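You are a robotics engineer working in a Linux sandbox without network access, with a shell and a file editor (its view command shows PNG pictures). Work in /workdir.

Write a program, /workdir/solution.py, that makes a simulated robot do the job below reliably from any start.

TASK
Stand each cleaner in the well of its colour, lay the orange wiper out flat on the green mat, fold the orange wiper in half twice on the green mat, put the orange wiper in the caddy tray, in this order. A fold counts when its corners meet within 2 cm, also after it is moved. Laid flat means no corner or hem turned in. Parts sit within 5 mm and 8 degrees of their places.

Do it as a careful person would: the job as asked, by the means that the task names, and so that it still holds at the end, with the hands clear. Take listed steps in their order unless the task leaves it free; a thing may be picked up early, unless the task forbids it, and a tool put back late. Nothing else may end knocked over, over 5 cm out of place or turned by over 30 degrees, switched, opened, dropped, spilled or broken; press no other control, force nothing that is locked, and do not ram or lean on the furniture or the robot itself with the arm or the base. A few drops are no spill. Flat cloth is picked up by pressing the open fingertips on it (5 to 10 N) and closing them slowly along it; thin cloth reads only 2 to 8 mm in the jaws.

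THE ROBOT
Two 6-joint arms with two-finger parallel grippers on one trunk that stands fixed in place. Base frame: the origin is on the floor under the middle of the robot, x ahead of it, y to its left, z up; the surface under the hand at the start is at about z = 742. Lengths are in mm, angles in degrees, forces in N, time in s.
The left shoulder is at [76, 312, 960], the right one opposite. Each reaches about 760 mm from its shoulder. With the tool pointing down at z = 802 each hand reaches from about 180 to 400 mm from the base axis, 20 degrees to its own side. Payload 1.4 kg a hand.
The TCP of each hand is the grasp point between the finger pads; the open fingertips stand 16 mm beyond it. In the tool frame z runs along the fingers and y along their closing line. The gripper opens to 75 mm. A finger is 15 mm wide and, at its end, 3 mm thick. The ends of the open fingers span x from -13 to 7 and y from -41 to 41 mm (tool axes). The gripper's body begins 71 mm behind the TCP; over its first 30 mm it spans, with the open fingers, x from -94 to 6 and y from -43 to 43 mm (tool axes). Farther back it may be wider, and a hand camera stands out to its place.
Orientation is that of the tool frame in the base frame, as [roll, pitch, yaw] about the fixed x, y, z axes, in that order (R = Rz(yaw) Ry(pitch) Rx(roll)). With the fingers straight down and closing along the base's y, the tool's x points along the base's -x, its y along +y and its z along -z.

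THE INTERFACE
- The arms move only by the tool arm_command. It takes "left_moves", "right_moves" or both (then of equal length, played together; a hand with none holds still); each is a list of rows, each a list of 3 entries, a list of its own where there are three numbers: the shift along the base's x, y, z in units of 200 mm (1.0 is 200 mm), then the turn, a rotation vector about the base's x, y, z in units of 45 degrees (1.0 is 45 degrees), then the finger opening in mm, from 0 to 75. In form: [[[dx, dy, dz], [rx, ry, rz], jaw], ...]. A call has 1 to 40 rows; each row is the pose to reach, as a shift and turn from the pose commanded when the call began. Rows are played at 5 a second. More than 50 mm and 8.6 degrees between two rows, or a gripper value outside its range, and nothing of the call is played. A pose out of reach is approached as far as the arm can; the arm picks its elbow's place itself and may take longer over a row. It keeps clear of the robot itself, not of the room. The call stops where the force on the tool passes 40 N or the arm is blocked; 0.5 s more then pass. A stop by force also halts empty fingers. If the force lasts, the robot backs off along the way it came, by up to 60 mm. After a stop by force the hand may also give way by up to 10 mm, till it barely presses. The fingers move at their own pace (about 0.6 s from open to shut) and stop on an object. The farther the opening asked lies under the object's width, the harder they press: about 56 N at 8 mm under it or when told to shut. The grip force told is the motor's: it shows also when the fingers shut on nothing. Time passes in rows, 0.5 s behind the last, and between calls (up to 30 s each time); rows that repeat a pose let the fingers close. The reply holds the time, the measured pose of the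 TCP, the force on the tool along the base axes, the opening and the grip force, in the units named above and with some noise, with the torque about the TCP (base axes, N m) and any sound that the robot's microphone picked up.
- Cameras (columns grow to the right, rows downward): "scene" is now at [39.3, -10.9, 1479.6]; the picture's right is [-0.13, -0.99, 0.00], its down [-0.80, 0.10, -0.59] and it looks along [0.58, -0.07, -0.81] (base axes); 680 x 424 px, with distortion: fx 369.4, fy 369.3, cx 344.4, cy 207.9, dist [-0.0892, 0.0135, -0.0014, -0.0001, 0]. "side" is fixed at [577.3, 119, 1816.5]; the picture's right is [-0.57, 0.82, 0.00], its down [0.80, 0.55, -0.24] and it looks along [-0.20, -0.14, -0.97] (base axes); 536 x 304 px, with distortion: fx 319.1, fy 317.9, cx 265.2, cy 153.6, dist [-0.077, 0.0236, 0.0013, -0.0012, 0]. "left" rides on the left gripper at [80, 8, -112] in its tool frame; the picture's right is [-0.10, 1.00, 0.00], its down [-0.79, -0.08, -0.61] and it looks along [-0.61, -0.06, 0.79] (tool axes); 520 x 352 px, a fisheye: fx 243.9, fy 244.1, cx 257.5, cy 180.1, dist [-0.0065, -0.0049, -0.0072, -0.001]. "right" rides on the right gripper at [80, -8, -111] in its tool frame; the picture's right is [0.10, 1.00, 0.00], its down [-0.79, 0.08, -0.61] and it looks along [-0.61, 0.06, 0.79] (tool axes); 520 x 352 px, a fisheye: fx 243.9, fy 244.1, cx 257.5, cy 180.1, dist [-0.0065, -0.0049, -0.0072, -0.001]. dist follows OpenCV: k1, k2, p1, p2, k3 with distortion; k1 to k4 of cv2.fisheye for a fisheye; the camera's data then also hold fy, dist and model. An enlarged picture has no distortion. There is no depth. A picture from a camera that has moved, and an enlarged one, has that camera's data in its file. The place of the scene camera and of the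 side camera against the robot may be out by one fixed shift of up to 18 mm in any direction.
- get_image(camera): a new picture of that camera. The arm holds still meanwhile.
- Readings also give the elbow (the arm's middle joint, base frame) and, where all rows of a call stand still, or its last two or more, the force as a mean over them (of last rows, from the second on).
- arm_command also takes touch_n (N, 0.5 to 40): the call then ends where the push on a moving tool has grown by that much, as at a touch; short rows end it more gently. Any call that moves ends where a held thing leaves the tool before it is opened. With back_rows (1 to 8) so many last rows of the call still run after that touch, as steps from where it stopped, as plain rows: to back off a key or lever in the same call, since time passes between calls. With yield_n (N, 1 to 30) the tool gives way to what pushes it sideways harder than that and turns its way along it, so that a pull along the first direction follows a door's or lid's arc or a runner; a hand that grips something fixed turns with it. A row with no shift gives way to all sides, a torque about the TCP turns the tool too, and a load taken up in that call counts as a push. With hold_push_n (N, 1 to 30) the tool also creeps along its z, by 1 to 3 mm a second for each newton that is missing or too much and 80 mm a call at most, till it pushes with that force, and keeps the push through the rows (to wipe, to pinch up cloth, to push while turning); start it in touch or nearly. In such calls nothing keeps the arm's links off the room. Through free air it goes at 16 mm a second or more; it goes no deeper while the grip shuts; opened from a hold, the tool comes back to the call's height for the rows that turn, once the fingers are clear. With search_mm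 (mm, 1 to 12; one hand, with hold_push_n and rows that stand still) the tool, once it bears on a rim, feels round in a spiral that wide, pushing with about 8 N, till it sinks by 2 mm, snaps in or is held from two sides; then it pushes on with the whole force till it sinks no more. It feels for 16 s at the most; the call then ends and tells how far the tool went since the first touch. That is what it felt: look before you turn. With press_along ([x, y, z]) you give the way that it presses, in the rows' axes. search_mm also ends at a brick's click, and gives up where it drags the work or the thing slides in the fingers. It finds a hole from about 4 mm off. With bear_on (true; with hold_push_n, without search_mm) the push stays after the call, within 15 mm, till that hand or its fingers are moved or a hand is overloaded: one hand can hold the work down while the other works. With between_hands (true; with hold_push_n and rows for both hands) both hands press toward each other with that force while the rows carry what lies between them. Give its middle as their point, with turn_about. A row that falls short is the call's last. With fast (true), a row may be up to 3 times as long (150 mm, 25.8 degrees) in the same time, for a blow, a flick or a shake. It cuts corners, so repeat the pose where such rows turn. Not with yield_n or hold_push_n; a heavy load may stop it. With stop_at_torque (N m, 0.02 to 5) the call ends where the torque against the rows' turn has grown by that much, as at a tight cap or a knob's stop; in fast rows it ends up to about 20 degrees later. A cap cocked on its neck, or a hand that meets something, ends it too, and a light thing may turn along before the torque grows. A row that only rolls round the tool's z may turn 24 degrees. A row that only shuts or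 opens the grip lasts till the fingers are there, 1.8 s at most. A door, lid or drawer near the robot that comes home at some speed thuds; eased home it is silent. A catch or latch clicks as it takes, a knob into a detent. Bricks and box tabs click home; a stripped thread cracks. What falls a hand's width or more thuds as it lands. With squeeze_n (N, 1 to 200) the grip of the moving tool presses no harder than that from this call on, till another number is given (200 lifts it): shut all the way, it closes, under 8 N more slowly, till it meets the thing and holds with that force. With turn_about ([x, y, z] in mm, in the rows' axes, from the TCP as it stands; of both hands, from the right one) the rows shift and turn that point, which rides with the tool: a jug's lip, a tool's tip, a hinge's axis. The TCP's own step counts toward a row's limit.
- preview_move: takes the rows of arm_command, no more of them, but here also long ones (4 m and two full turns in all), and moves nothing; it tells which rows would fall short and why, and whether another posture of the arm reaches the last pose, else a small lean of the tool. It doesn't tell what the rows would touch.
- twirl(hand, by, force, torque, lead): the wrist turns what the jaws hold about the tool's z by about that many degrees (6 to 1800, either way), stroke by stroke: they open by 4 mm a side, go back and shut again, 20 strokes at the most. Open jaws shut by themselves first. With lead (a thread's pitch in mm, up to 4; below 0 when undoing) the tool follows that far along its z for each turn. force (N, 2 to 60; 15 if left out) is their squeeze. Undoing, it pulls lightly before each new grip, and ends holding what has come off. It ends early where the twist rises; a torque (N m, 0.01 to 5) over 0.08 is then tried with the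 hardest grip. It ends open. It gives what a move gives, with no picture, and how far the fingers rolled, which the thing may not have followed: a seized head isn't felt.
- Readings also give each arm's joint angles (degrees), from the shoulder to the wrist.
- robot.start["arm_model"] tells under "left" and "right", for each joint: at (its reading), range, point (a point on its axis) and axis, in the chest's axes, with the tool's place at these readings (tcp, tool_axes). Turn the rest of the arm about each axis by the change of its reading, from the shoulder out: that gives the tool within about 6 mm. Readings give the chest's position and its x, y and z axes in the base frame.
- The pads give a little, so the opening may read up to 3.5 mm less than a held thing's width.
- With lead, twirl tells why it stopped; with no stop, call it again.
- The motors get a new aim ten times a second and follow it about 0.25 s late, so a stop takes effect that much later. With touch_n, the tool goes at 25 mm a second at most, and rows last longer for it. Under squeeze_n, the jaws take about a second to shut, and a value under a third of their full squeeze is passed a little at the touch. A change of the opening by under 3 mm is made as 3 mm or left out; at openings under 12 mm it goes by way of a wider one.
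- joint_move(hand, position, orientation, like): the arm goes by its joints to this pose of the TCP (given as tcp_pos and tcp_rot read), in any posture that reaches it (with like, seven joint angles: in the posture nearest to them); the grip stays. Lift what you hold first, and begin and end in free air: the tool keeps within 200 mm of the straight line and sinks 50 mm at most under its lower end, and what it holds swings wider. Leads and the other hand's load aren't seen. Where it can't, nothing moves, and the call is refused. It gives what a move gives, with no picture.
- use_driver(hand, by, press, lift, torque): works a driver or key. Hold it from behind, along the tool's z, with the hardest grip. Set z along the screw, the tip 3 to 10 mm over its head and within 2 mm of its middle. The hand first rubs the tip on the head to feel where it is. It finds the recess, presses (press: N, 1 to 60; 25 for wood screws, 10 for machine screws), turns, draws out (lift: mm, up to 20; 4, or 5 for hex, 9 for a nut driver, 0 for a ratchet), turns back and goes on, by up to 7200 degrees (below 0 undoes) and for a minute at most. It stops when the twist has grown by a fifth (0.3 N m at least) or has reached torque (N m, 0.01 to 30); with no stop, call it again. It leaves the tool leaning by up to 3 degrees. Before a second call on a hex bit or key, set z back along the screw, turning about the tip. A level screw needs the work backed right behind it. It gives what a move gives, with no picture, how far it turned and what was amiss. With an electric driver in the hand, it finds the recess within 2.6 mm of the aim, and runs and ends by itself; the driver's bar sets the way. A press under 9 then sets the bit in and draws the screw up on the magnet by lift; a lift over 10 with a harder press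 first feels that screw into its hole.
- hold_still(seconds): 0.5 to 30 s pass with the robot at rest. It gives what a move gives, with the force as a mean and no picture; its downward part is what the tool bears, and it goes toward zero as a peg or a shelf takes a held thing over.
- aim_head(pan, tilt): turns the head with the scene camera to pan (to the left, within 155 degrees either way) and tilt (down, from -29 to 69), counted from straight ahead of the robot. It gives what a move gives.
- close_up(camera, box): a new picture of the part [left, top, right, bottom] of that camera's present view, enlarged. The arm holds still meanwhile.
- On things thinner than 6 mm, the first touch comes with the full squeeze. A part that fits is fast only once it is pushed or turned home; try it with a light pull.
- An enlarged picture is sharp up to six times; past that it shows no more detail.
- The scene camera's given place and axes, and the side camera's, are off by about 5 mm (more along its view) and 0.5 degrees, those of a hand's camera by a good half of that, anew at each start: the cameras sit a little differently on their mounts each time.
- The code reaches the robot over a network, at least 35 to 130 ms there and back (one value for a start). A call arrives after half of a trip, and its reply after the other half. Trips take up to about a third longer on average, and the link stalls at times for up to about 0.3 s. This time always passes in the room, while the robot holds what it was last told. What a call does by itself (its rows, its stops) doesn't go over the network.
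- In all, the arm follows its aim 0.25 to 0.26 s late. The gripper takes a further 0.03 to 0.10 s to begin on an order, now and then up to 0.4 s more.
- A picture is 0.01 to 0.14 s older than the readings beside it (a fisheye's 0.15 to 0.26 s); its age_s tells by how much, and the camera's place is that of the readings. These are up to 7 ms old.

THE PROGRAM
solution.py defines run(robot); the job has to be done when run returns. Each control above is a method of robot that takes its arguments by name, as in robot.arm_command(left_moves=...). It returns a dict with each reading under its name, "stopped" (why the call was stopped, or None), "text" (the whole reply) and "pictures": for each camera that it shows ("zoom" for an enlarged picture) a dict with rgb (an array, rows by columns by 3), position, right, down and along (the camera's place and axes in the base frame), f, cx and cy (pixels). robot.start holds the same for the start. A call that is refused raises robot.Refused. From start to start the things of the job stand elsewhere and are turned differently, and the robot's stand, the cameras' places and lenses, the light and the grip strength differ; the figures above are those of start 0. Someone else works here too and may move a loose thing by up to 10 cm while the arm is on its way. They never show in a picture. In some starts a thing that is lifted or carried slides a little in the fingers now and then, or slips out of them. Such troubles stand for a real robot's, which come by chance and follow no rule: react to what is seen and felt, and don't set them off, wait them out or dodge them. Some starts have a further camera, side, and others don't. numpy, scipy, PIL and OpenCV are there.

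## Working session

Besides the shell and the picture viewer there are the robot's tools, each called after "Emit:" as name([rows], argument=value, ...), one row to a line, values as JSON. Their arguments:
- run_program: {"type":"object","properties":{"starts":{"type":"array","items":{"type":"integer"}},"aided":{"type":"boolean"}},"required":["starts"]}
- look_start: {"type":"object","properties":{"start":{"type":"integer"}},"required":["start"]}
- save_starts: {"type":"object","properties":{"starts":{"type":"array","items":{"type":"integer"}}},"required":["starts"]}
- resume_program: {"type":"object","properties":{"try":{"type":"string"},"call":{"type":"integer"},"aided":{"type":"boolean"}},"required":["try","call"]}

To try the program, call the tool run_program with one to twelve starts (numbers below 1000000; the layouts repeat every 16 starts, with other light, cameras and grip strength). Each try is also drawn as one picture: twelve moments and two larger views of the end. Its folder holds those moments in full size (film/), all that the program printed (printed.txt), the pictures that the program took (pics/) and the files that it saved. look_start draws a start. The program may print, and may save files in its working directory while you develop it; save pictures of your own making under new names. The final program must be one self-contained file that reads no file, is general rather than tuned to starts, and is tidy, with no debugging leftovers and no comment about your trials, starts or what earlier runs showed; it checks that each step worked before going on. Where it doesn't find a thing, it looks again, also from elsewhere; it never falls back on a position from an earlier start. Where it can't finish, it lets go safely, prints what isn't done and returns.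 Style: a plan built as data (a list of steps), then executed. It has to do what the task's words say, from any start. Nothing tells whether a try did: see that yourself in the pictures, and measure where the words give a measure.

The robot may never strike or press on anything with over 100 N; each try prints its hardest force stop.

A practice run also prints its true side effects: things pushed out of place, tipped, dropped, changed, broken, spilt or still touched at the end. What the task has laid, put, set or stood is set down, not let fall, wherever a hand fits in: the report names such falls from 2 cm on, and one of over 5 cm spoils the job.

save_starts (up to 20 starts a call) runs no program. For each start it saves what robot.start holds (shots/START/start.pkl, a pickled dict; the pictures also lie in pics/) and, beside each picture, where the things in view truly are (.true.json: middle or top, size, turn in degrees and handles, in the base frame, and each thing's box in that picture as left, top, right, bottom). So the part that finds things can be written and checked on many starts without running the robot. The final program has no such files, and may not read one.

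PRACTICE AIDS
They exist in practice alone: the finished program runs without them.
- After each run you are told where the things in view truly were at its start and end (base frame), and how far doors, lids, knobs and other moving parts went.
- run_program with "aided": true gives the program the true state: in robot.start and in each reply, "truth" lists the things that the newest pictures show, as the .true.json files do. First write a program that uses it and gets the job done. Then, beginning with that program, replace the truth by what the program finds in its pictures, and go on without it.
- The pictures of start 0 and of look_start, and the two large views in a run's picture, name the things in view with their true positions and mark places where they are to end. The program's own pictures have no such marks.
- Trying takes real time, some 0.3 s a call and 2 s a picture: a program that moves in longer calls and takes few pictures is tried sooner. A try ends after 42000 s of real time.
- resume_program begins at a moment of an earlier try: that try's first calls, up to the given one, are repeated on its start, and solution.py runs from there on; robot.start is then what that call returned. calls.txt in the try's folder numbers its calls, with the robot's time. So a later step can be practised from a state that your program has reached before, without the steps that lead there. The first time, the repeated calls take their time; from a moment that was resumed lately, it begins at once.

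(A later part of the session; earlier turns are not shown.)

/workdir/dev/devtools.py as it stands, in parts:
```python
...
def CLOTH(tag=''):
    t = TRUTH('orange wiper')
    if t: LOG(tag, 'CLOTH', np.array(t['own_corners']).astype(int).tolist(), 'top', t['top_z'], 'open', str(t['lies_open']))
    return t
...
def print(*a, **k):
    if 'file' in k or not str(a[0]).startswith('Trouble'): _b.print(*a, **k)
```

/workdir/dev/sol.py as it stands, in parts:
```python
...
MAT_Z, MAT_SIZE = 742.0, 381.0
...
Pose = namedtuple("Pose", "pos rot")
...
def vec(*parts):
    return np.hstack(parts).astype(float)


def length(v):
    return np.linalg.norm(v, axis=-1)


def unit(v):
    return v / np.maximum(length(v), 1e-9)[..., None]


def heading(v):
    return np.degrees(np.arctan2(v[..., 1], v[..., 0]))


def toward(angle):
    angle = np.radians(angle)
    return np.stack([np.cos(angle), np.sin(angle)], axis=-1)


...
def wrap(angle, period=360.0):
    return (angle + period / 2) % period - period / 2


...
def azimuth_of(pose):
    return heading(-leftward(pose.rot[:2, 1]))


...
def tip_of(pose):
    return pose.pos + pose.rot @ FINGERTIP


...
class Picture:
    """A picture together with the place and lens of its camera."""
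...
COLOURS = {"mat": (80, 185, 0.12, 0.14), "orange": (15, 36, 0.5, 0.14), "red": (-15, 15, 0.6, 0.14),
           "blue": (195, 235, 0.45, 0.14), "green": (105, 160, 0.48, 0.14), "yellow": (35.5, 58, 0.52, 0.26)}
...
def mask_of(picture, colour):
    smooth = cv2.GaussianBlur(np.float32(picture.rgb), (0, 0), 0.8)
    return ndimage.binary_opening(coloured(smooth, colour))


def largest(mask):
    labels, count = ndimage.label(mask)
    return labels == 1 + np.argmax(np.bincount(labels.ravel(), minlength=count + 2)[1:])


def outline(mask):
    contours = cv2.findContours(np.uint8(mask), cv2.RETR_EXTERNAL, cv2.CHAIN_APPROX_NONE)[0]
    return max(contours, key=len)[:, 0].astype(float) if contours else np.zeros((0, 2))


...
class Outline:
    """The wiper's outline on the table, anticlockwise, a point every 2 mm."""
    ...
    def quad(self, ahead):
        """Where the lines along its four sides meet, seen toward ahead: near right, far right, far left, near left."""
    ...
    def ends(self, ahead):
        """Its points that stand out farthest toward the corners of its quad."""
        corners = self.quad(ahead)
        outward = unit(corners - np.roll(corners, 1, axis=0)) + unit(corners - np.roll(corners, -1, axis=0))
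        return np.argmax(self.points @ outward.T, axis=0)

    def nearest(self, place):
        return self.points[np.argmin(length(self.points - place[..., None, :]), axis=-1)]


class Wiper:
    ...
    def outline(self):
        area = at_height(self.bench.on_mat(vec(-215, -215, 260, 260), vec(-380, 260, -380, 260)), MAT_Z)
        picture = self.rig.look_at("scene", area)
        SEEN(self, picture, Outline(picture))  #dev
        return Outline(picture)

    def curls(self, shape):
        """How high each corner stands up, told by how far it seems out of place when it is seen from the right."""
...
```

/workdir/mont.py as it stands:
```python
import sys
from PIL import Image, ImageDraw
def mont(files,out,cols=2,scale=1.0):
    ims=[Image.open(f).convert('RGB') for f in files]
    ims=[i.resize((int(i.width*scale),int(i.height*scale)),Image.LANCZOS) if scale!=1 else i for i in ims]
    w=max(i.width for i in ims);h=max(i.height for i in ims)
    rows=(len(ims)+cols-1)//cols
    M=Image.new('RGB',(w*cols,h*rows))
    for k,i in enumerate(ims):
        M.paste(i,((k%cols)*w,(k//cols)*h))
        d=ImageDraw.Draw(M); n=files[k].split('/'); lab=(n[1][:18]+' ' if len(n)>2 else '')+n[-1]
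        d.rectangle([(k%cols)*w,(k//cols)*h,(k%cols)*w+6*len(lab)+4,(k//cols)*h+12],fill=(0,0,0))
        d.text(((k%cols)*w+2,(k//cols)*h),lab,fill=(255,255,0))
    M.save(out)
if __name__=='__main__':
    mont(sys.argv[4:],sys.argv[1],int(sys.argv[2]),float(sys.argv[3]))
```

```bash
cd /workdir/dev; cat > tr.py <<'E'
import sys,glob,pickle,cv2,numpy as np
from sol import *
def load(f):
    d=pickle.load(open(f,'rb')); p=Picture.__new__(Picture); p.__dict__.update(d['pic']); p.rgb=cv2.imdecode(d['png'],1); return d,p
if __name__=='__main__':
    ims=[]
    for f in sys.argv[2:]:
        d,p=load(f); m=largest(mask_of(p,'orange')); im=p.rgb.copy(); cv2.polylines(im,[np.int32(outline(m))],True,(0,0,255),1); ims.append(cv2.resize(im,(520,340)))
    n=int(sys.argv[1]); ims+=[0*ims[0]]*(-len(ims)%n)
    cv2.imwrite('../v/m.png',np.vstack([np.hstack(ims[i:i+n]) for i in range(0,len(ims),n)])[...,::-1])
E
python tr.py 3 $(ls ../runs/099_start180/my/*tray.pkl | head -1) $(ls ../runs/098_start171/my/*tray.pkl | head -1) $(ls ../runs/099_start177/my/*tray.pkl | head -1) $(ls ../runs/099_start173/my/*curls.pkl | tail -2) $(ls ../runs/099_start181/my/*curls.pkl | tail -2) $(ls ../runs/099_start172/my/*curls.pkl | tail -2); sed -n 1,45p ../src/30_vision.py
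```

```text
# ------------------------------------------------------------------- seeing

# Hue from, hue to, least saturation and least brightness.
COLOURS = {"mat": (80, 185, 0.12, 0.14), "orange": (15, 36, 0.5, 0.14), "red": (-15, 15, 0.6, 0.14),
           "blue": (195, 235, 0.45, 0.14), "green": (105, 160, 0.48, 0.14), "yellow": (35.5, 58, 0.52, 0.26)}


def hsv(rgb):
    shape = rgb.shape
    return cv2.cvtColor(np.float32(rgb).reshape(-1, 1, 3) / 255, cv2.COLOR_RGB2HSV).reshape(shape)


def coloured(rgb, colour):
    low, high, saturation, brightness = COLOURS[colour]
    hue, sat, value = np.moveaxis(hsv(rgb), -1, 0)
    return (abs(wrap(hue - (low + high) / 2)) < (high - low) / 2) & (sat > saturation) & (value > brightness)


def mask_of(picture, colour):
    smooth = cv2.GaussianBlur(np.float32(picture.rgb), (0, 0), 0.8)
    return ndimage.binary_opening(coloured(smooth, colour))


def largest(mask):
    labels, count = ndimage.label(mask)
    return labels == 1 + np.argmax(np.bincount(labels.ravel(), minlength=count + 2)[1:])


def outline(mask):
    contours = cv2.findContours(np.uint8(mask), cv2.RETR_EXTERNAL, cv2.CHAIN_APPROX_NONE)[0]
    return max(contours, key=len)[:, 0].astype(float) if contours else np.zeros((0, 2))


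def mat_border(picture):
    """Pixels on the line between the mat and the bare table."""
    border = outline(largest(mask_of(picture, "mat")))
    if len(border) < 100:
        return border[:0]
    normal = leftward(unit(np.roll(border, -3, axis=0) - np.roll(border, 3, axis=0)))
    across = border[:, None] + normal[:, None] * np.arange(-4, 4.1, 0.25)[:, None]
    rgb = sample(picture.rgb, across)
    grey = rgb.mean(axis=-1)
    dark, light = grey[:, :4].mean(axis=1), grey[:, -4:].mean(axis=1)
```

View /workdir/v/m.png

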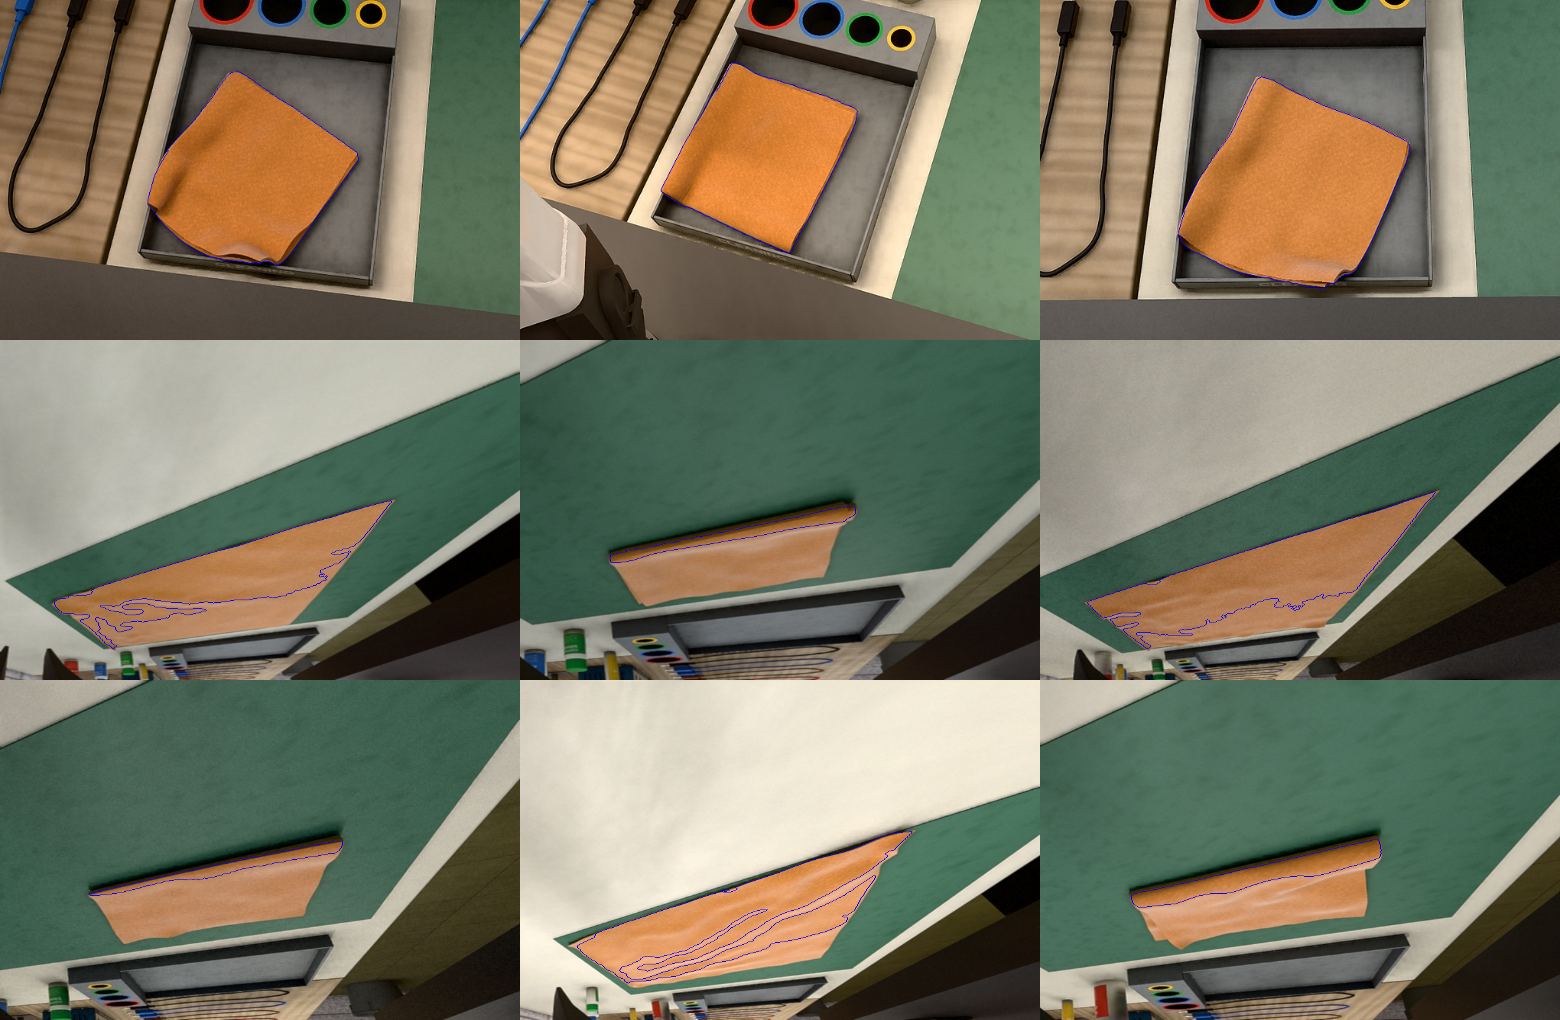

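```bash
cd /workdir/dev; cat > tow.py <<'E'
import sys,glob,re,pickle,numpy as np
from sol import *
from tr import load
for run in sys.argv[1:]:
  for dd in sorted(glob.glob(f'/workdir/runs/{run}_*')):
    out=[]
    for f in sorted(glob.glob(dd+'/my/*.pkl')):
        tag=f.split('_')[-1][:-4]
        if tag not in('taken','tow','tray','quarter','swungout'): continue
        d=pickle.load(open(f,'rb')); t=d['truth']['orange wiper']; c=np.array(t['own_corners']); mid=np.array(t.get('centre',t.get('middle')))[:2]
        if d['extra'] and 'mat' in d['extra']: off=np.array(d['extra']['mat'])-d['truth']['green mat']['top'][:2]
        yaw=wrap(heading(c.mean(0)[:2]-mid)-135); pose=Pose(*d['poses']['right']); g=tip_of(pose)[:2]-off-mid
        if tag=='quarter': out=[dd.split('start')[1],f'Q yaw{yaw:.0f}']
        elif tag=='tray':
            if out: print(*out,f"tray yaw{wrap(yaw-180):.0f} at",(mid-d['truth']['caddy tray']['top'][:2]).round())
            out=[]
        else: out.append(f"| {tag} yaw{yaw if tag=='taken' else wrap(yaw-180):.0f} az{azimuth_of(pose):.0f} grip({g@toward(yaw):.0f},{g@toward(yaw+90):.0f}) w{d['widths']['right']}")
E
python tow.py 098 099; cd ..; python mont.py v/m.png 4 0.55 $(ls runs/099_start1{72,75,77,80}/my/*tow.jpg) $(ls runs/099_start1{72,75,77,80}/my/*taken.jpg)
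```

```text
160 Q yaw1 | taken yaw0 az-1 grip(1,-52) w3.5 | tow yaw-2 az165 grip(-2,-42) w3.3 tray yaw-2 at [-6. 22.]
161 Q yaw-3 | taken yaw-4 az-3 grip(3,-55) w4.1 | tow yaw-7 az164 grip(9,-54) w4.1 tray yaw-11 at [-11.   1.]
163 Q yaw-4 | taken yaw-5 az-2 grip(4,-57) w3.6 | tow yaw-9 az163 grip(7,-48) w3.6 tray yaw-14 at [-14.  16.]
164 Q yaw-3 | taken yaw-3 az-4 grip(0,-56) w3.6 | tow yaw-7 az162 grip(0,-47) w3.4 tray yaw-13 at [-12.  22.]
164 Q yaw-0 | taken yaw-0 az0 grip(2,-56) w3.8 | tow yaw-6 az166 grip(-0,-47) w3.4 tray yaw-10 at [-12.  21.]
165 Q yaw1 | taken yaw1 az2 grip(4,-55) w3.7 | tow yaw-0 az167 grip(3,-53) w3.3 tray yaw-8 at [-7. 19.]
166 Q yaw-1 | taken yaw-1 az1 grip(0,-58) w3.6 | tow yaw-1 az168 grip(5,-48) w3.4 tray yaw-14 at [-21.  23.]
168 Q yaw-4 | taken yaw-3 az-2 grip(-0,-56) w3.5 | tow yaw-1 az164 grip(-3,-43) w3.5 tray yaw-2 at [-4. 29.]
169 Q yaw2 | taken yaw0 az-0 grip(2,-59) w4.6 | tow yaw-0 az163 grip(5,-51) w3.8 tray yaw7 at [ 5. 14.]
170 Q yaw0 | taken yaw1 az1 grip(0,-56) w3.6 | tow yaw-1 az168 grip(-5,-44) w3.4 tray yaw-10 at [-16.  24.]
171 Q yaw-3 | taken yaw-3 az-2 grip(4,-56) w3.8 | tow yaw-1 az153 grip(1,-42) w3.5 tray yaw-5 at [-8. 29.]
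172 Q yaw1 | taken yaw3 az3 grip(1,-54) w3.4 | tow yaw11 az177 grip(7,-45) w3.4 tray yaw-0 at [ 2. 12.]
173 Q yaw-0 | taken yaw0 az2 grip(0,-59) w3.8 | tow yaw-9 az159 grip(5,-49) w3.5 tray yaw-14 at [-13.  -3.]
174 Q yaw-2 | taken yaw-1 az0 grip(1,-56) w3.6 | tow yaw4 az165 grip(8,-45) w3.6 tray yaw-1 at [ 6. 15.]
175 Q yaw-1 | taken yaw0 az-2 grip(0,-55) w3.4 | tow yaw2 az154 grip(-1,-43) w3.0 tray yaw10 at [10. 19.]
177 Q yaw1 | taken yaw1 az3 grip(1,-55) w3.7 | tow yaw-9 az161 grip(3,-49) w3.3 tray yaw-26 at [-26.   8.]
179 Q yaw-0 | taken yaw0 az3 grip(2,-61) w4.8 | tow yaw-1 az170 grip(12,-51) w4.1 tray yaw-11 at [-8.  2.]
180 Q yaw-1 | taken yaw-1 az0 grip(2,-58) w3.5 | tow yaw-2 az167 grip(-6,-48) w3.2 tray yaw-30 at [-24.  20.]
181 Q yaw-1 | taken yaw-1 az-0 grip(2,-57) w3.7 | tow yaw-2 az164 grip(2,-50) w3.3 tray yaw-5 at [-6. 11.]
182 Q yaw0 | taken yaw0 az2 grip(3,-56) w3.5 | tow yaw-2 az169 grip(-1,-48) w3.5 tray yaw-7 at [-8. 11.]
```

View /workdir/v/m.png

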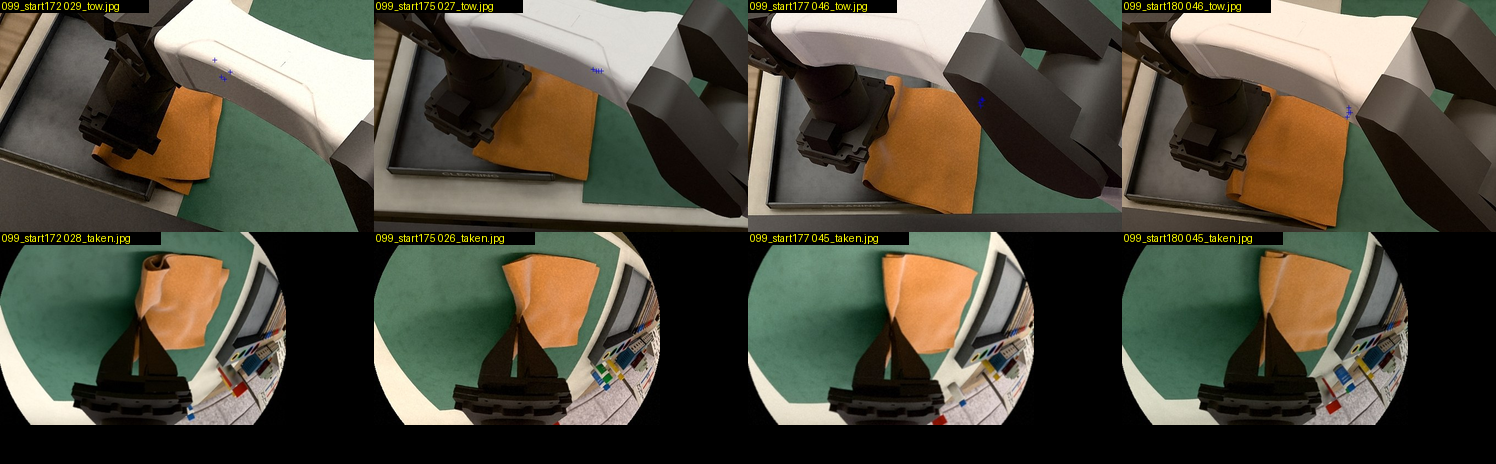

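```bash
cd /workdir/dev; cat > cu.py <<'E'
import sys,glob,re,pickle,numpy as np
import sol
from sol import *
from tr import load
sol.COLOURS['orange']=(10,38,float(sys.argv[2]),0.14)
for f in sorted(glob.glob(f'/workdir/runs/{sys.argv[1]}_*/my/*curls.pkl')):
    d,p=load(f); t=d['truth']['orange wiper']; c=np.array(t['own_corners'])+vec(np.array(d['extra']['mat'])-d['truth']['green mat']['top'][:2],0)
    seen=Outline(p); q=seen.quad(0); e=seen[seen.ends(0)]; slope=(p.pos[2]-MAT_Z)/length(q-p.pos[:2])
    sh=Outline.__new__(Outline); sh.points=np.array(d['extra']['border']); q0=sh.quad(0); e0=sh[sh.ends(0)]
    I=lambda a:str(np.round(a).astype(int).tolist()).replace(' ','')
    name=f.split('start')[1][:3]
    if t['lies_open']>0.8:
        mid=c.mean(0); c=c[[np.argmax((c-mid)[:,:2]@dd) for dd in ([-1,-1],[1,-1],[1,1],[-1,1])]]
        print(name,f'{seen.share:.2f} h',I(c[:,2]-743),'in',I(length(c[:,:2]-q0)),'curl',I(length(e-q)*slope),'tri',I(np.sum((e-e0)*unit(q-p.pos[:2]),1)*slope),'dist',I(length(e-e0)*slope),'cut',I(length(sh.nearest(q0)-q0)))
    else:
        print(name,f'Q {seen.share:.2f} h',I(c[:,2]-743),'curl',I(length(e-q)*slope),'tri',I(np.sum((e-e0)*unit(q-p.pos[:2]),1)*slope))
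E
python cu.py 099 0.3
```

```text
172 0.94 h [8,7,0,0] in [1,5,3,0] curl [4,10,5,2] tri [8,3,-3,-4] dist [11,7,4,5] cut [7,3,6,3]
172 0.94 h [8,7,0,0] in [1,5,3,0] curl [4,9,4,2] tri [6,1,-3,-3] dist [9,6,4,4] cut [8,3,6,3]
172 Q 0.25 h [4,16,4,4] curl [1,2,13,7] tri [7,1,15,9]
173 0.97 h [24,0,8,0] in [16,3,2,5] curl [28,4,3,8] tri [28,3,3,4] dist [29,3,4,7] cut [14,5,3,5]
173 0.98 h [15,0,8,0] in [9,4,3,6] curl [16,5,2,8] tri [21,-1,2,5] dist [22,2,4,7] cut [10,5,3,6]
173 0.99 h [0,11,17,0] in [5,1,14,4] curl [4,7,8,2] tri [-2,10,13,1] dist [4,14,14,2] cut [5,1,6,4]
173 0.97 h [0,11,17,0] in [5,2,13,4] curl [4,7,7,3] tri [-1,7,10,-1] dist [2,12,11,2] cut [5,1,6,4]
173 Q 0.26 h [1,0,6,2] curl [4,3,5,2] tri [13,5,10,5]
174 0.96 h [5,13,13,0] in [6,16,18,3] curl [4,13,6,4] tri [1,0,10,-2] dist [3,6,11,2] cut [5,7,15,2]
174 0.96 h [5,13,9,0] in [6,17,10,3] curl [3,13,5,4] tri [1,-2,7,-3] dist [2,6,9,3] cut [6,8,7,2]
174 0.99 h [0,0,10,1] in [8,7,6,4] curl [5,4,5,3] tri [-4,2,7,-1] dist [5,2,8,1] cut [7,6,3,5]
174 0.98 h [-2,0,8,4] in [10,2,8,10] curl [7,2,4,3] tri [-6,3,5,3] dist [6,3,6,6] cut [10,3,6,9]
174 0.97 h [0,2,8,8] in [6,8,11,7] curl [4,9,2,3] tri [-5,7,5,5] dist [6,7,7,5] cut [6,4,0,9]
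174 0.97 h [0,2,8,8] in [6,8,11,7] curl [4,9,3,2] tri [-4,7,4,5] dist [4,7,6,5] cut [6,4,1,9]
174 Q 0.26 h [8,5,0,8] curl [1,1,13,5] tri [10,6,19,8]
175 0.99 h [0,4,13,0] in [5,3,4,2] curl [5,5,8,7] tri [-1,4,12,6] dist [1,5,13,7] cut [4,3,1,3]
175 1.01 h [0,4,13,0] in [5,3,4,2] curl [5,6,9,7] tri [1,7,15,8] dist [1,8,15,9] cut [4,3,1,3]
175 Q 0.28 h [0,1,4,9] curl [5,2,7,2] tri [4,9,19,7]
176 0.98 h [12,12,25,0] in [9,10,31,15] curl [7,14,11,12] tri [5,1,20,17] dist [5,10,21,17] cut [10,4,19,14]
176 0.97 h [12,11,18,-2] in [10,10,11,4] curl [9,14,9,4] tri [6,4,15,-2] dist [6,10,16,2] cut [11,4,6,3]
176 1.00 h [0,0,9,0] in [5,15,5,7] curl [5,13,4,1] tri [-1,8,4,4] dist [2,8,5,5] cut [5,10,2,7]
176 0.99 h [9,6,19,-1] in [17,0,9,6] curl [13,6,7,5] tri [-12,3,11,0] dist [12,5,12,2] cut [12,1,2,4]
176 0.97 h [10,6,19,-1] in [8,2,9,6] curl [9,9,6,4] tri [2,2,8,-3] dist [2,5,9,3] cut [8,3,2,4]
176 0.98 h [10,6,19,-1] in [8,2,9,6] curl [9,9,8,5] tri [2,3,11,-1] dist [2,5,12,2] cut [8,3,2,4]
176 Q 0.27 h [1,0,14,0] curl [4,1,9,2] tri [6,2,0,16]
176 Q 0.27 h [1,0,14,0] curl [5,2,9,3] tri [6,3,0,16]
177 0.93 h [0,2,19,-2] in [18,2,50,5] curl [12,5,12,4] tri [-4,-2,4,-11] dist [4,3,5,11] cut [16,1,27,2]
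177 0.93 h [0,2,27,-2] in [10,1,30,5] curl [6,6,11,4] tri [3,-1,11,-11] dist [5,2,11,11] cut [10,3,17,4]
177 0.92 h [0,2,28,-2] in [10,1,21,5] curl [6,6,15,4] tri [0,-1,17,-11] dist [3,2,19,11] cut [10,3,11,5]
177 0.93 h [0,15,5,0] in [5,21,13,11] curl [3,15,4,2] tri [-7,-5,-2,0] dist [7,8,3,2] cut [7,10,3,11]
177 0.92 h [0,15,5,0] in [4,21,12,3] curl [3,15,4,3] tri [-7,-6,-3,-9] dist [7,8,4,9] cut [6,10,4,3]
177 0.94 h [0,14,20,0] in [7,12,15,2] curl [7,11,5,2] tri [-3,-3,2,-9] dist [4,10,4,9] cut [7,5,8,3]
177 0.95 h [0,14,19,0] in [7,10,16,4] curl [6,10,5,2] tri [-2,1,5,-8] dist [3,9,7,8] cut [7,3,8,5]
177 0.93 h [0,14,19,0] in [7,11,15,4] curl [7,12,5,3] tri [-4,-4,2,-10] dist [5,11,5,10] cut [7,4,8,6]
177 Q 0.26 h [1,9,12,0] curl [1,1,7,12] tri [5,-3,7,7]
178 0.96 h [0,0,10,12] in [1,2,6,9] curl [2,3,4,8] tri [-7,-1,4,5] dist [7,1,4,5] cut [1,4,4,8]
178 0.94 h [1,19,0,-1] in [4,19,24,6] curl [3,15,20,10] tri [-5,-5,19,-6] dist [5,15,29,6] cut [4,5,19,5]
178 0.95 h [1,19,0,-1] in [4,18,1,6] curl [3,15,4,8] tri [-3,-6,4,-3] dist [3,16,6,5] cut [4,5,5,5]
178 0.94 h [0,0,12,10] in [5,1,5,9] curl [1,4,7,7] tri [-7,-2,2,4] dist [7,2,4,7] cut [4,4,4,11]
178 0.95 h [0,0,12,10] in [5,1,5,9] curl [1,3,6,6] tri [-6,-3,3,7] dist [6,4,5,9] cut [4,4,4,11]
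178 Q 0.26 h [5,1,0,6] curl [1,5,9,1] tri [6,1,12,0]
178 Q 0.26 h [5,1,0,6] curl [4,5,8,1] tri [10,0,11,0]
178 0.91 h [1,0,10,0] in [6,10,8,9] curl [7,11,3,8] tri [-5,-6,3,0] dist [5,7,5,2] cut [7,7,5,10]
178 0.91 h [17,0,18,0] in [13,4,14,6] curl [16,5,8,4] tri [15,-3,6,-5] dist [16,3,6,5] cut [10,4,7,5]
178 0.92 h [17,0,15,0] in [13,3,7,5] curl [18,6,7,6] tri [15,-1,6,-5] dist [15,2,7,6] cut [11,4,4,5]
178 0.92 h [17,0,15,0] in [13,3,6,5] curl [18,5,8,3] tri [16,-3,6,-5] dist [16,3,7,5] cut [11,4,4,5]
178 Q 0.27 h [0,0,0,6] curl [5,8,7,3] tri [-4,8,14,-2]
178 Q 0.27 h [0,0,0,6] curl [5,9,8,3] tri [-3,7,16,-1]
179 0.92 h [0,1,15,2] in [12,5,10,4] curl [10,4,5,3] tri [-10,-1,3,-8] dist [11,1,5,8] cut [13,2,5,4]
179 0.91 h [0,1,15,2] in [3,5,9,5] curl [4,6,6,2] tri [-7,-3,1,-8] dist [9,4,4,8] cut [6,4,4,5]
179 0.92 h [0,1,15,2] in [3,5,9,5] curl [4,6,7,2] tri [-5,-2,5,-7] dist [7,2,6,7] cut [6,4,4,5]
179 Q 0.26 h [1,0,12,9] curl [1,3,5,9] tri [6,3,13,9]
180 1.00 h [0,0,16,-1] in [10,2,13,27] curl [11,3,13,9] tri [10,6,11,17] dist [13,7,11,18] cut [10,3,9,11]
180 0.97 h [0,0,15,-2] in [12,2,11,22] curl [13,3,9,18] tri [9,6,12,9] dist [12,6,12,17] cut [11,3,6,8]
180 1.00 h [0,0,8,0] in [6,4,14,33] curl [4,3,6,3] tri [2,9,10,12] dist [6,9,10,14] cut [6,4,5,24]
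180 0.98 h [0,14,15,0] in [3,11,21,1] curl [3,11,4,3] tri [2,7,8,2] dist [7,14,8,2] cut [3,3,10,3]
180 0.98 h [0,14,17,0] in [3,11,16,1] curl [3,12,4,2] tri [1,7,10,3] dist [7,13,10,4] cut [3,3,5,3]
180 0.98 h [0,14,17,0] in [3,11,16,1] curl [3,11,6,2] tri [4,7,10,4] dist [7,14,10,4] cut [3,3,5,3]
180 Q 0.26 h [9,0,1,3] curl [4,3,5,5] tri [19,12,19,15]
180 1.02 h [0,0,8,0] in [5,8,9,10] curl [7,7,5,11] tri [4,9,9,11] dist [7,9,9,13] cut [5,7,6,11]
181 0.95 h [0,0,11,7] in [3,3,6,5] curl [3,2,3,8] tri [-3,-3,1,2] dist [4,3,4,3] cut [4,2,2,7]
181 0.97 h [0,0,11,7] in [3,3,6,5] curl [3,4,1,7] tri [-3,-2,3,4] dist [3,3,4,4] cut [4,2,1,7]
181 Q 0.24 h [3,0,8,6] curl [2,2,3,3] tri [10,8,7,5]
182 0.96 h [6,0,12,2] in [5,4,5,3] curl [8,3,4,3] tri [8,-2,3,-2] dist [9,3,5,2] cut [8,5,2,1]
182 0.95 h [9,0,14,0] in [7,8,7,4] curl [10,5,8,6] tri [6,-4,4,2] dist [6,4,6,3] cut [7,2,5,4]
182 0.95 h [9,0,14,0] in [7,8,7,4] curl [10,5,8,5] tri [6,-4,5,1] dist [7,4,6,3] cut [7,2,5,4]
182 Q 0.25 h [1,0,8,3] curl [1,1,10,1] tri [11,7,14,7]
183 0.94 h [0,10,8,0] in [17,10,4,5] curl [19,13,2,1] tri [-12,-4,-2,-9] dist [14,8,5,10] cut [1,5,2,5]
183 0.90 h [0,7,11,0] in [4,1,8,26] curl [5,5,4,5] tri [-16,-6,-3,-16] dist [18,8,6,18] cut [4,1,3,16]
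183 0.91 h [0,7,11,0] in [4,1,8,26] curl [5,5,4,5] tri [-15,-6,-3,-15] dist [17,8,6,17] cut [4,1,4,16]
183 0.92 h [0,6,8,0] in [4,2,4,9] curl [4,6,4,2] tri [-18,-5,-1,-10] dist [19,6,5,11] cut [4,1,1,10]
183 0.90 h [0,6,8,0] in [4,2,4,9] curl [4,7,5,2] tri [-17,-8,-5,-12] dist [19,9,7,13] cut [4,1,1,9]
```

```bash
cd /workdir/dev; cat > drift.py <<'E'
import sys,glob,re,numpy as np
R={'left':[],'right':[]}
for run in sys.argv[1:]:
  for f in sorted(glob.glob(f'/workdir/runs/{run}_*/dev.log')):
    on=False
    for l in open(f):
        if 'FLAT' in l: on=True; T={}
        if '== half' in l or 'TROUBLE' in l: on=False
        if not on: continue
        m=re.search(r'(down|shut) (?:\[(.*?)\] )?(left|right) tip \[(.*?)\] az (\S+) lean (\S+) roll (\S+) F (\[.*?\])',l)
        if m: T.setdefault(m[3],[]).append((np.array(m[4].split(),float),float(m[6]),float(m[7]),eval(m[8])))
        m=re.search(r'overhang (left|right) \[(.*?)\] (\S+)',l)
        if m:
            a,b=T[m[1]][-2:]; R[m[1]].append((round(b[0][0]-a[0][0],1),f.split('start')[1][:3],a[0].round().tolist(),'lean',a[1],'roll',a[2],b[2],'F',a[3],b[3],'over',m[3]))
for h in R:
    print(h)
    for r in sorted(R[h]): print(*r)
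E
python drift.py 098 099; grep -A3 -B3 "text:" ../runs/099_start183/dev.log | cut -c1-200 | head -24
```

```text
left
-3.7 164 [393.0, -24.0, 743.0] lean -10.4 roll -0.0 -0.5 F [2.0, -3.6, 8.3] [-4.4, 2.0, 7.8] over -7.4
-3.1 179 [393.0, -20.0, 743.0] lean -10.3 roll 0.0 -0.2 F [2.3, -6.2, 10.7] [-4.8, 4.0, 7.8] over 1.5
-2.7 165 [386.0, 26.0, 745.0] lean -0.1 roll 0.6 0.1 F [-2.2, 0.8, 10.1] [0.2, -0.6, 9.3] over 8.9
-2.5 163 [389.0, -36.0, 744.0] lean -10.6 roll 0.3 0.2 F [3.5, -5.8, 10.0] [2.5, -5.3, 11.3] over 5.1
-2.4 174 [380.0, 19.0, 744.0] lean 0.1 roll 0.1 -0.6 F [-2.8, 0.6, 10.1] [-0.9, 0.0, 9.8] over -16.9
-2.1 164 [378.0, -33.0, 743.0] lean -5.0 roll 0.1 -0.1 F [1.0, -2.7, 8.7] [1.2, -4.3, 10.2] over 2.8
-1.6 173 [378.0, -21.0, 745.0] lean -5.3 roll -0.2 0.3 F [1.6, -1.6, 11.3] [-2.4, 2.3, 9.5] over 3.9
-1.3 182 [377.0, 21.0, 744.0] lean -4.9 roll 0.3 0.2 F [-0.4, 0.9, 10.6] [-2.0, 1.2, 9.2] over 3.2
-1.1 175 [383.0, 20.0, 740.0] lean -0.2 roll 0.0 0.2 F [-0.8, 0.5, 8.6] [-0.8, -1.4, 10.0] over 10.8
-0.6 171 [389.0, 56.0, 743.0] lean -0.1 roll 0.3 -0.1 F [-4.1, 0.2, 11.9] [-1.9, -2.1, 9.5] over 6.3
-0.5 180 [378.0, -34.0, 744.0] lean -9.7 roll 0.4 0.4 F [0.9, -2.9, 10.6] [-0.6, -2.0, 10.2] over 2.3
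0.2 169 [385.0, -22.0, 745.0] lean -0.1 roll -0.1 0.1 F [-2.2, 2.0, 9.9] [0.6, -3.5, 10.7] over 9.1
0.3 178 [378.0, -65.0, 744.0] lean -0.7 roll 0.1 1.1 F [-1.3, 0.1, 9.2] [-0.2, -0.7, 9.8] over 41.8
0.5 167 [380.0, 23.0, 743.0] lean -0.4 roll -0.1 0.1 F [0.2, -1.8, 11.3] [-0.5, -1.4, 9.8] over 5.3
0.6 170 [378.0, -35.0, 745.0] lean -5.2 roll 0.4 0.8 F [0.2, -3.4, 10.0] [-3.9, 2.0, 8.3] over 7.4
0.6 172 [380.0, 53.0, 744.0] lean -0.0 roll -0.1 0.6 F [-3.4, 1.8, 9.5] [-0.1, -1.9, 10.3] over 5.3
0.8 166 [379.0, 14.0, 744.0] lean -0.4 roll -0.1 0.2 F [-2.0, 0.9, 8.9] [-1.3, -0.3, 9.8] over 5.4
0.8 183 [389.0, 26.0, 743.0] lean -0.2 roll 0.4 0.6 F [-3.0, 1.6, 9.3] [-3.7, 1.0, 7.9] over 2.3
0.9 176 [391.0, 41.0, 743.0] lean -0.5 roll -0.3 0.3 F [-0.5, 0.8, 8.1] [1.4, -2.2, 10.2] over 6.4
1.0 181 [385.0, 30.0, 746.0] lean -0.2 roll 0.2 0.4 F [-1.1, -0.7, 9.0] [-1.1, -1.0, 8.9] over 10.1
1.2 168 [379.0, 13.0, 743.0] lean -0.1 roll -0.2 0.2 F [-0.9, -0.4, 9.0] [-2.2, -0.1, 9.7] over -0.3
1.8 160 [382.0, 18.0, 744.0] lean 0.3 roll 0.3 1.0 F [-2.3, 0.6, 9.3] [0.3, -1.0, 9.8] over 24.4
1.8 177 [381.0, -76.0, 744.0] lean -0.2 roll 0.0 0.9 F [2.1, -4.9, 10.6] [0.4, -1.2, 3.1] over 3.0
1.9 174 [398.0, 15.0, 744.0] lean -0.1 roll -0.1 0.5 F [-3.1, 1.8, 9.1] [2.0, -2.7, 9.4] over 3.6
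2.7 161 [395.0, -82.0, 744.0] lean 9.8 roll -0.2 0.3 F [-4.2, 4.1, 8.4] [2.1, -3.0, 11.9] over 8.9
2.9 178 [384.0, -69.0, 745.0] lean 5.1 roll 0.2 0.9 F [1.2, -3.0, 10.4] [2.6, -4.1, 10.6] over 7.7
right
-2.2 171 [384.0, -218.0, 743.0] lean -0.2 roll 0.1 0.5 F [-1.2, -0.6, 11.8] [-2.5, 0.4, 9.0] over 0.1
-1.6 179 [383.0, -292.0, 745.0] lean 4.8 roll -0.5 -0.3 F [-0.1, 0.1, 12.0] [0.9, 0.7, 10.4] over -3.6
-0.7 174 [353.0, -255.0, 744.0] lean -0.3 roll 0.0 0.0 F [-1.7, 0.6, 12.5] [-1.5, 0.7, 10.6] over -1.1
-0.7 182 [386.0, -251.0, 744.0] lean -0.5 roll -0.2 -0.1 F [-1.6, 0.5, 12.4] [-1.1, 1.5, 9.1] over -1.4
-0.5 165 [387.0, -247.0, 745.0] lean -0.7 roll 0.3 0.3 F [-4.4, -0.6, 8.4] [1.6, 2.1, 11.0] over -1.7
-0.4 163 [385.0, -314.0, 744.0] lean -0.2 roll 0.1 0.2 F [-0.7, 2.5, 11.3] [0.1, 1.6, 10.4] over 3.1
-0.2 180 [372.0, -308.0, 743.0] lean -0.4 roll -0.3 -0.1 F [-1.6, 1.4, 13.6] [-1.7, 1.7, 9.7] over 5.0
0.0 169 [394.0, -298.0, 744.0] lean -0.5 roll 0.3 -0.2 F [-2.6, 0.5, 11.0] [-0.4, 2.2, 9.7] over 3.0
0.4 176 [384.0, -231.0, 744.0] lean -0.4 roll 0.2 -0.0 F [-1.6, 1.0, 10.5] [-3.6, -0.8, 10.0] over -3.8
1.4 172 [396.0, -219.0, 745.0] lean -0.3 roll -0.2 -0.6 F [-3.2, -1.0, 10.8] [1.5, 3.3, 7.8] over -0.0
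1.6 160 [387.0, -256.0, 745.0] lean -0.2 roll 0.2 -0.2 F [-2.2, 0.7, 10.9] [-0.6, 1.5, 11.3] over 9.8
1.7 164 [372.0, -299.0, 745.0] lean 4.8 roll 0.1 -0.4 F [-2.1, 0.6, 13.0] [-1.8, 0.7, 11.3] over 2.8
1.7 164 [376.0, -308.0, 744.0] lean -0.3 roll 0.1 -0.1 F [-1.6, 1.5, 12.6] [-0.6, 1.1, 10.2] over 2.1
2.1 175 [386.0, -254.0, 746.0] lean -0.8 roll 0.1 -0.5 F [0.5, 1.0, 9.7] [-0.8, 1.2, 9.9] over 7.6
2.2 178 [380.0, -344.0, 744.0] lean -0.6 roll 0.1 -0.3 F [-2.0, 1.6, 11.7] [0.5, 2.7, 13.6] over 4.8
2.7 170 [376.0, -311.0, 742.0] lean -0.7 roll 0.0 -0.6 F [-2.9, 0.9, 12.2] [-1.6, 0.8, 8.4] over 1.1
3.2 181 [383.0, -244.0, 744.0] lean -0.7 roll 0.1 -0.5 F [-2.8, -0.8, 11.1] [0.3, 1.1, 11.1] over 7.3
3.3 166 [413.0, -260.0, 745.0] lean -0.0 roll -0.0 -0.6 F [-2.1, 0.9, 9.6] [2.2, 1.2, 10.8] over 6.5
3.9 177 [375.0, -351.0, 745.0] lean -0.5 roll 0.3 -0.1 F [-2.9, 2.5, 11.1] [-0.2, 1.6, 2.1] over -3.6
4.1 174 [391.0, -260.0, 745.0] lean -0.6 roll 0.1 -0.7 F [-2.1, 1.9, 11.2] [0.6, 0.6, 10.1] over 7.2
4.6 168 [410.0, -261.0, 746.0] lean -0.1 roll -0.2 -0.9 F [-0.9, 2.2, 9.5] [-2.7, 0.7, 9.3] over 5.6
5.0 178 [374.0, -341.0, 744.0] lean -0.4 roll 0.4 -0.7 F [-3.8, 0.5, 10.4] [-0.7, 1.5, 10.5] over 1.4
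5.8 173 [378.0, -298.0, 744.0] lean -0.3 roll 0.3 -0.5 F [-3.3, 2.3, 11.6] [-1.6, 0.5, 9.8] over 4.8
6.0 161 [378.0, -355.0, 745.0] lean -0.4 roll 0.2 -0.7 F [-2.0, 0.5, 11.3] [-2.7, 2.6, 9.5] over 3.8
6.5 167 [391.0, -250.0, 745.0] lean -0.7 roll 0.2 -1.4 F [-2.5, 0.3, 9.5] [-2.3, 0.0, 12.8] over -15.0
6.5 167 [401.0, -250.0, 745.0] lean -0.5 roll 0.1 -1.2 F [0.9, 1.0, 8.4] [-1.4, 1.2, 7.4] over -24.2
8.0 183 [373.0, -245.0, 742.0] lean -0.5 roll 0.0 -1.4 F [-3.1, 0.5, 12.0] [0.6, 1.7, 9.8] over -23.5
[332 t719] shut left tip [391.3  13.3 745.3] az -78.1 lean 4.3 roll 1.8 F [-5.9, 2.5, 9.3] w 8.0 40.4
[333 t721] NIP [8.0, 7.2]
[335 t726] stretch 11.9 gap 237.8
[342 t750]   text: left hand out of reach, approached as far as the arm can: row 4 (row 4: the arm would meet the other arm; short by 9.0 mm and 5.0 degrees)
[342 t750] TROUBLE a move ended early: the left hand fell short
[342 t750] trouble left tip [539.6   4.2 760.4] az -58.5 lean 9.3 roll 32.3 F [-4.8, 4.6, 0.4] w 24.3 0.1
[342 t750] trouble right tip [ 516.3 -226.5  752.4] az 84.0 lean -0.1 roll 0.4 F [-3.1, -0.2, 0.6] w 4.2 50.9
--
[358 t777] shut left tip [396.2 -47.6 743.8] az -65.2 lean 9.8 roll -3.6 F [-2.9, -4.6, 11.5] w 5.3 5.5
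[359 t779] NIP [3.4, 2.1]
[361 t784] stretch 10.6 gap 215.1
[368 t803]   text: left hand out of reach, approached as far as the arm can: row 4 (row 4: the arm would meet the other arm; short by 6.0 mm and 2.0 degrees)
[368 t803] TROUBLE a move ended early: the left hand fell short
[368 t803] trouble left tip [540.5  -2.3 758.1] az -92.7 lean -4.9 roll 37.2 F [-3.4, 4.3, 1.0] w 23.9 0.1
[368 t803] trouble right tip [ 514.9 -210.7  752.9] az 87.4 lean 4.8 roll 0.2 F [2.2, 1.6, 0.4] w 4.4 5.7
```

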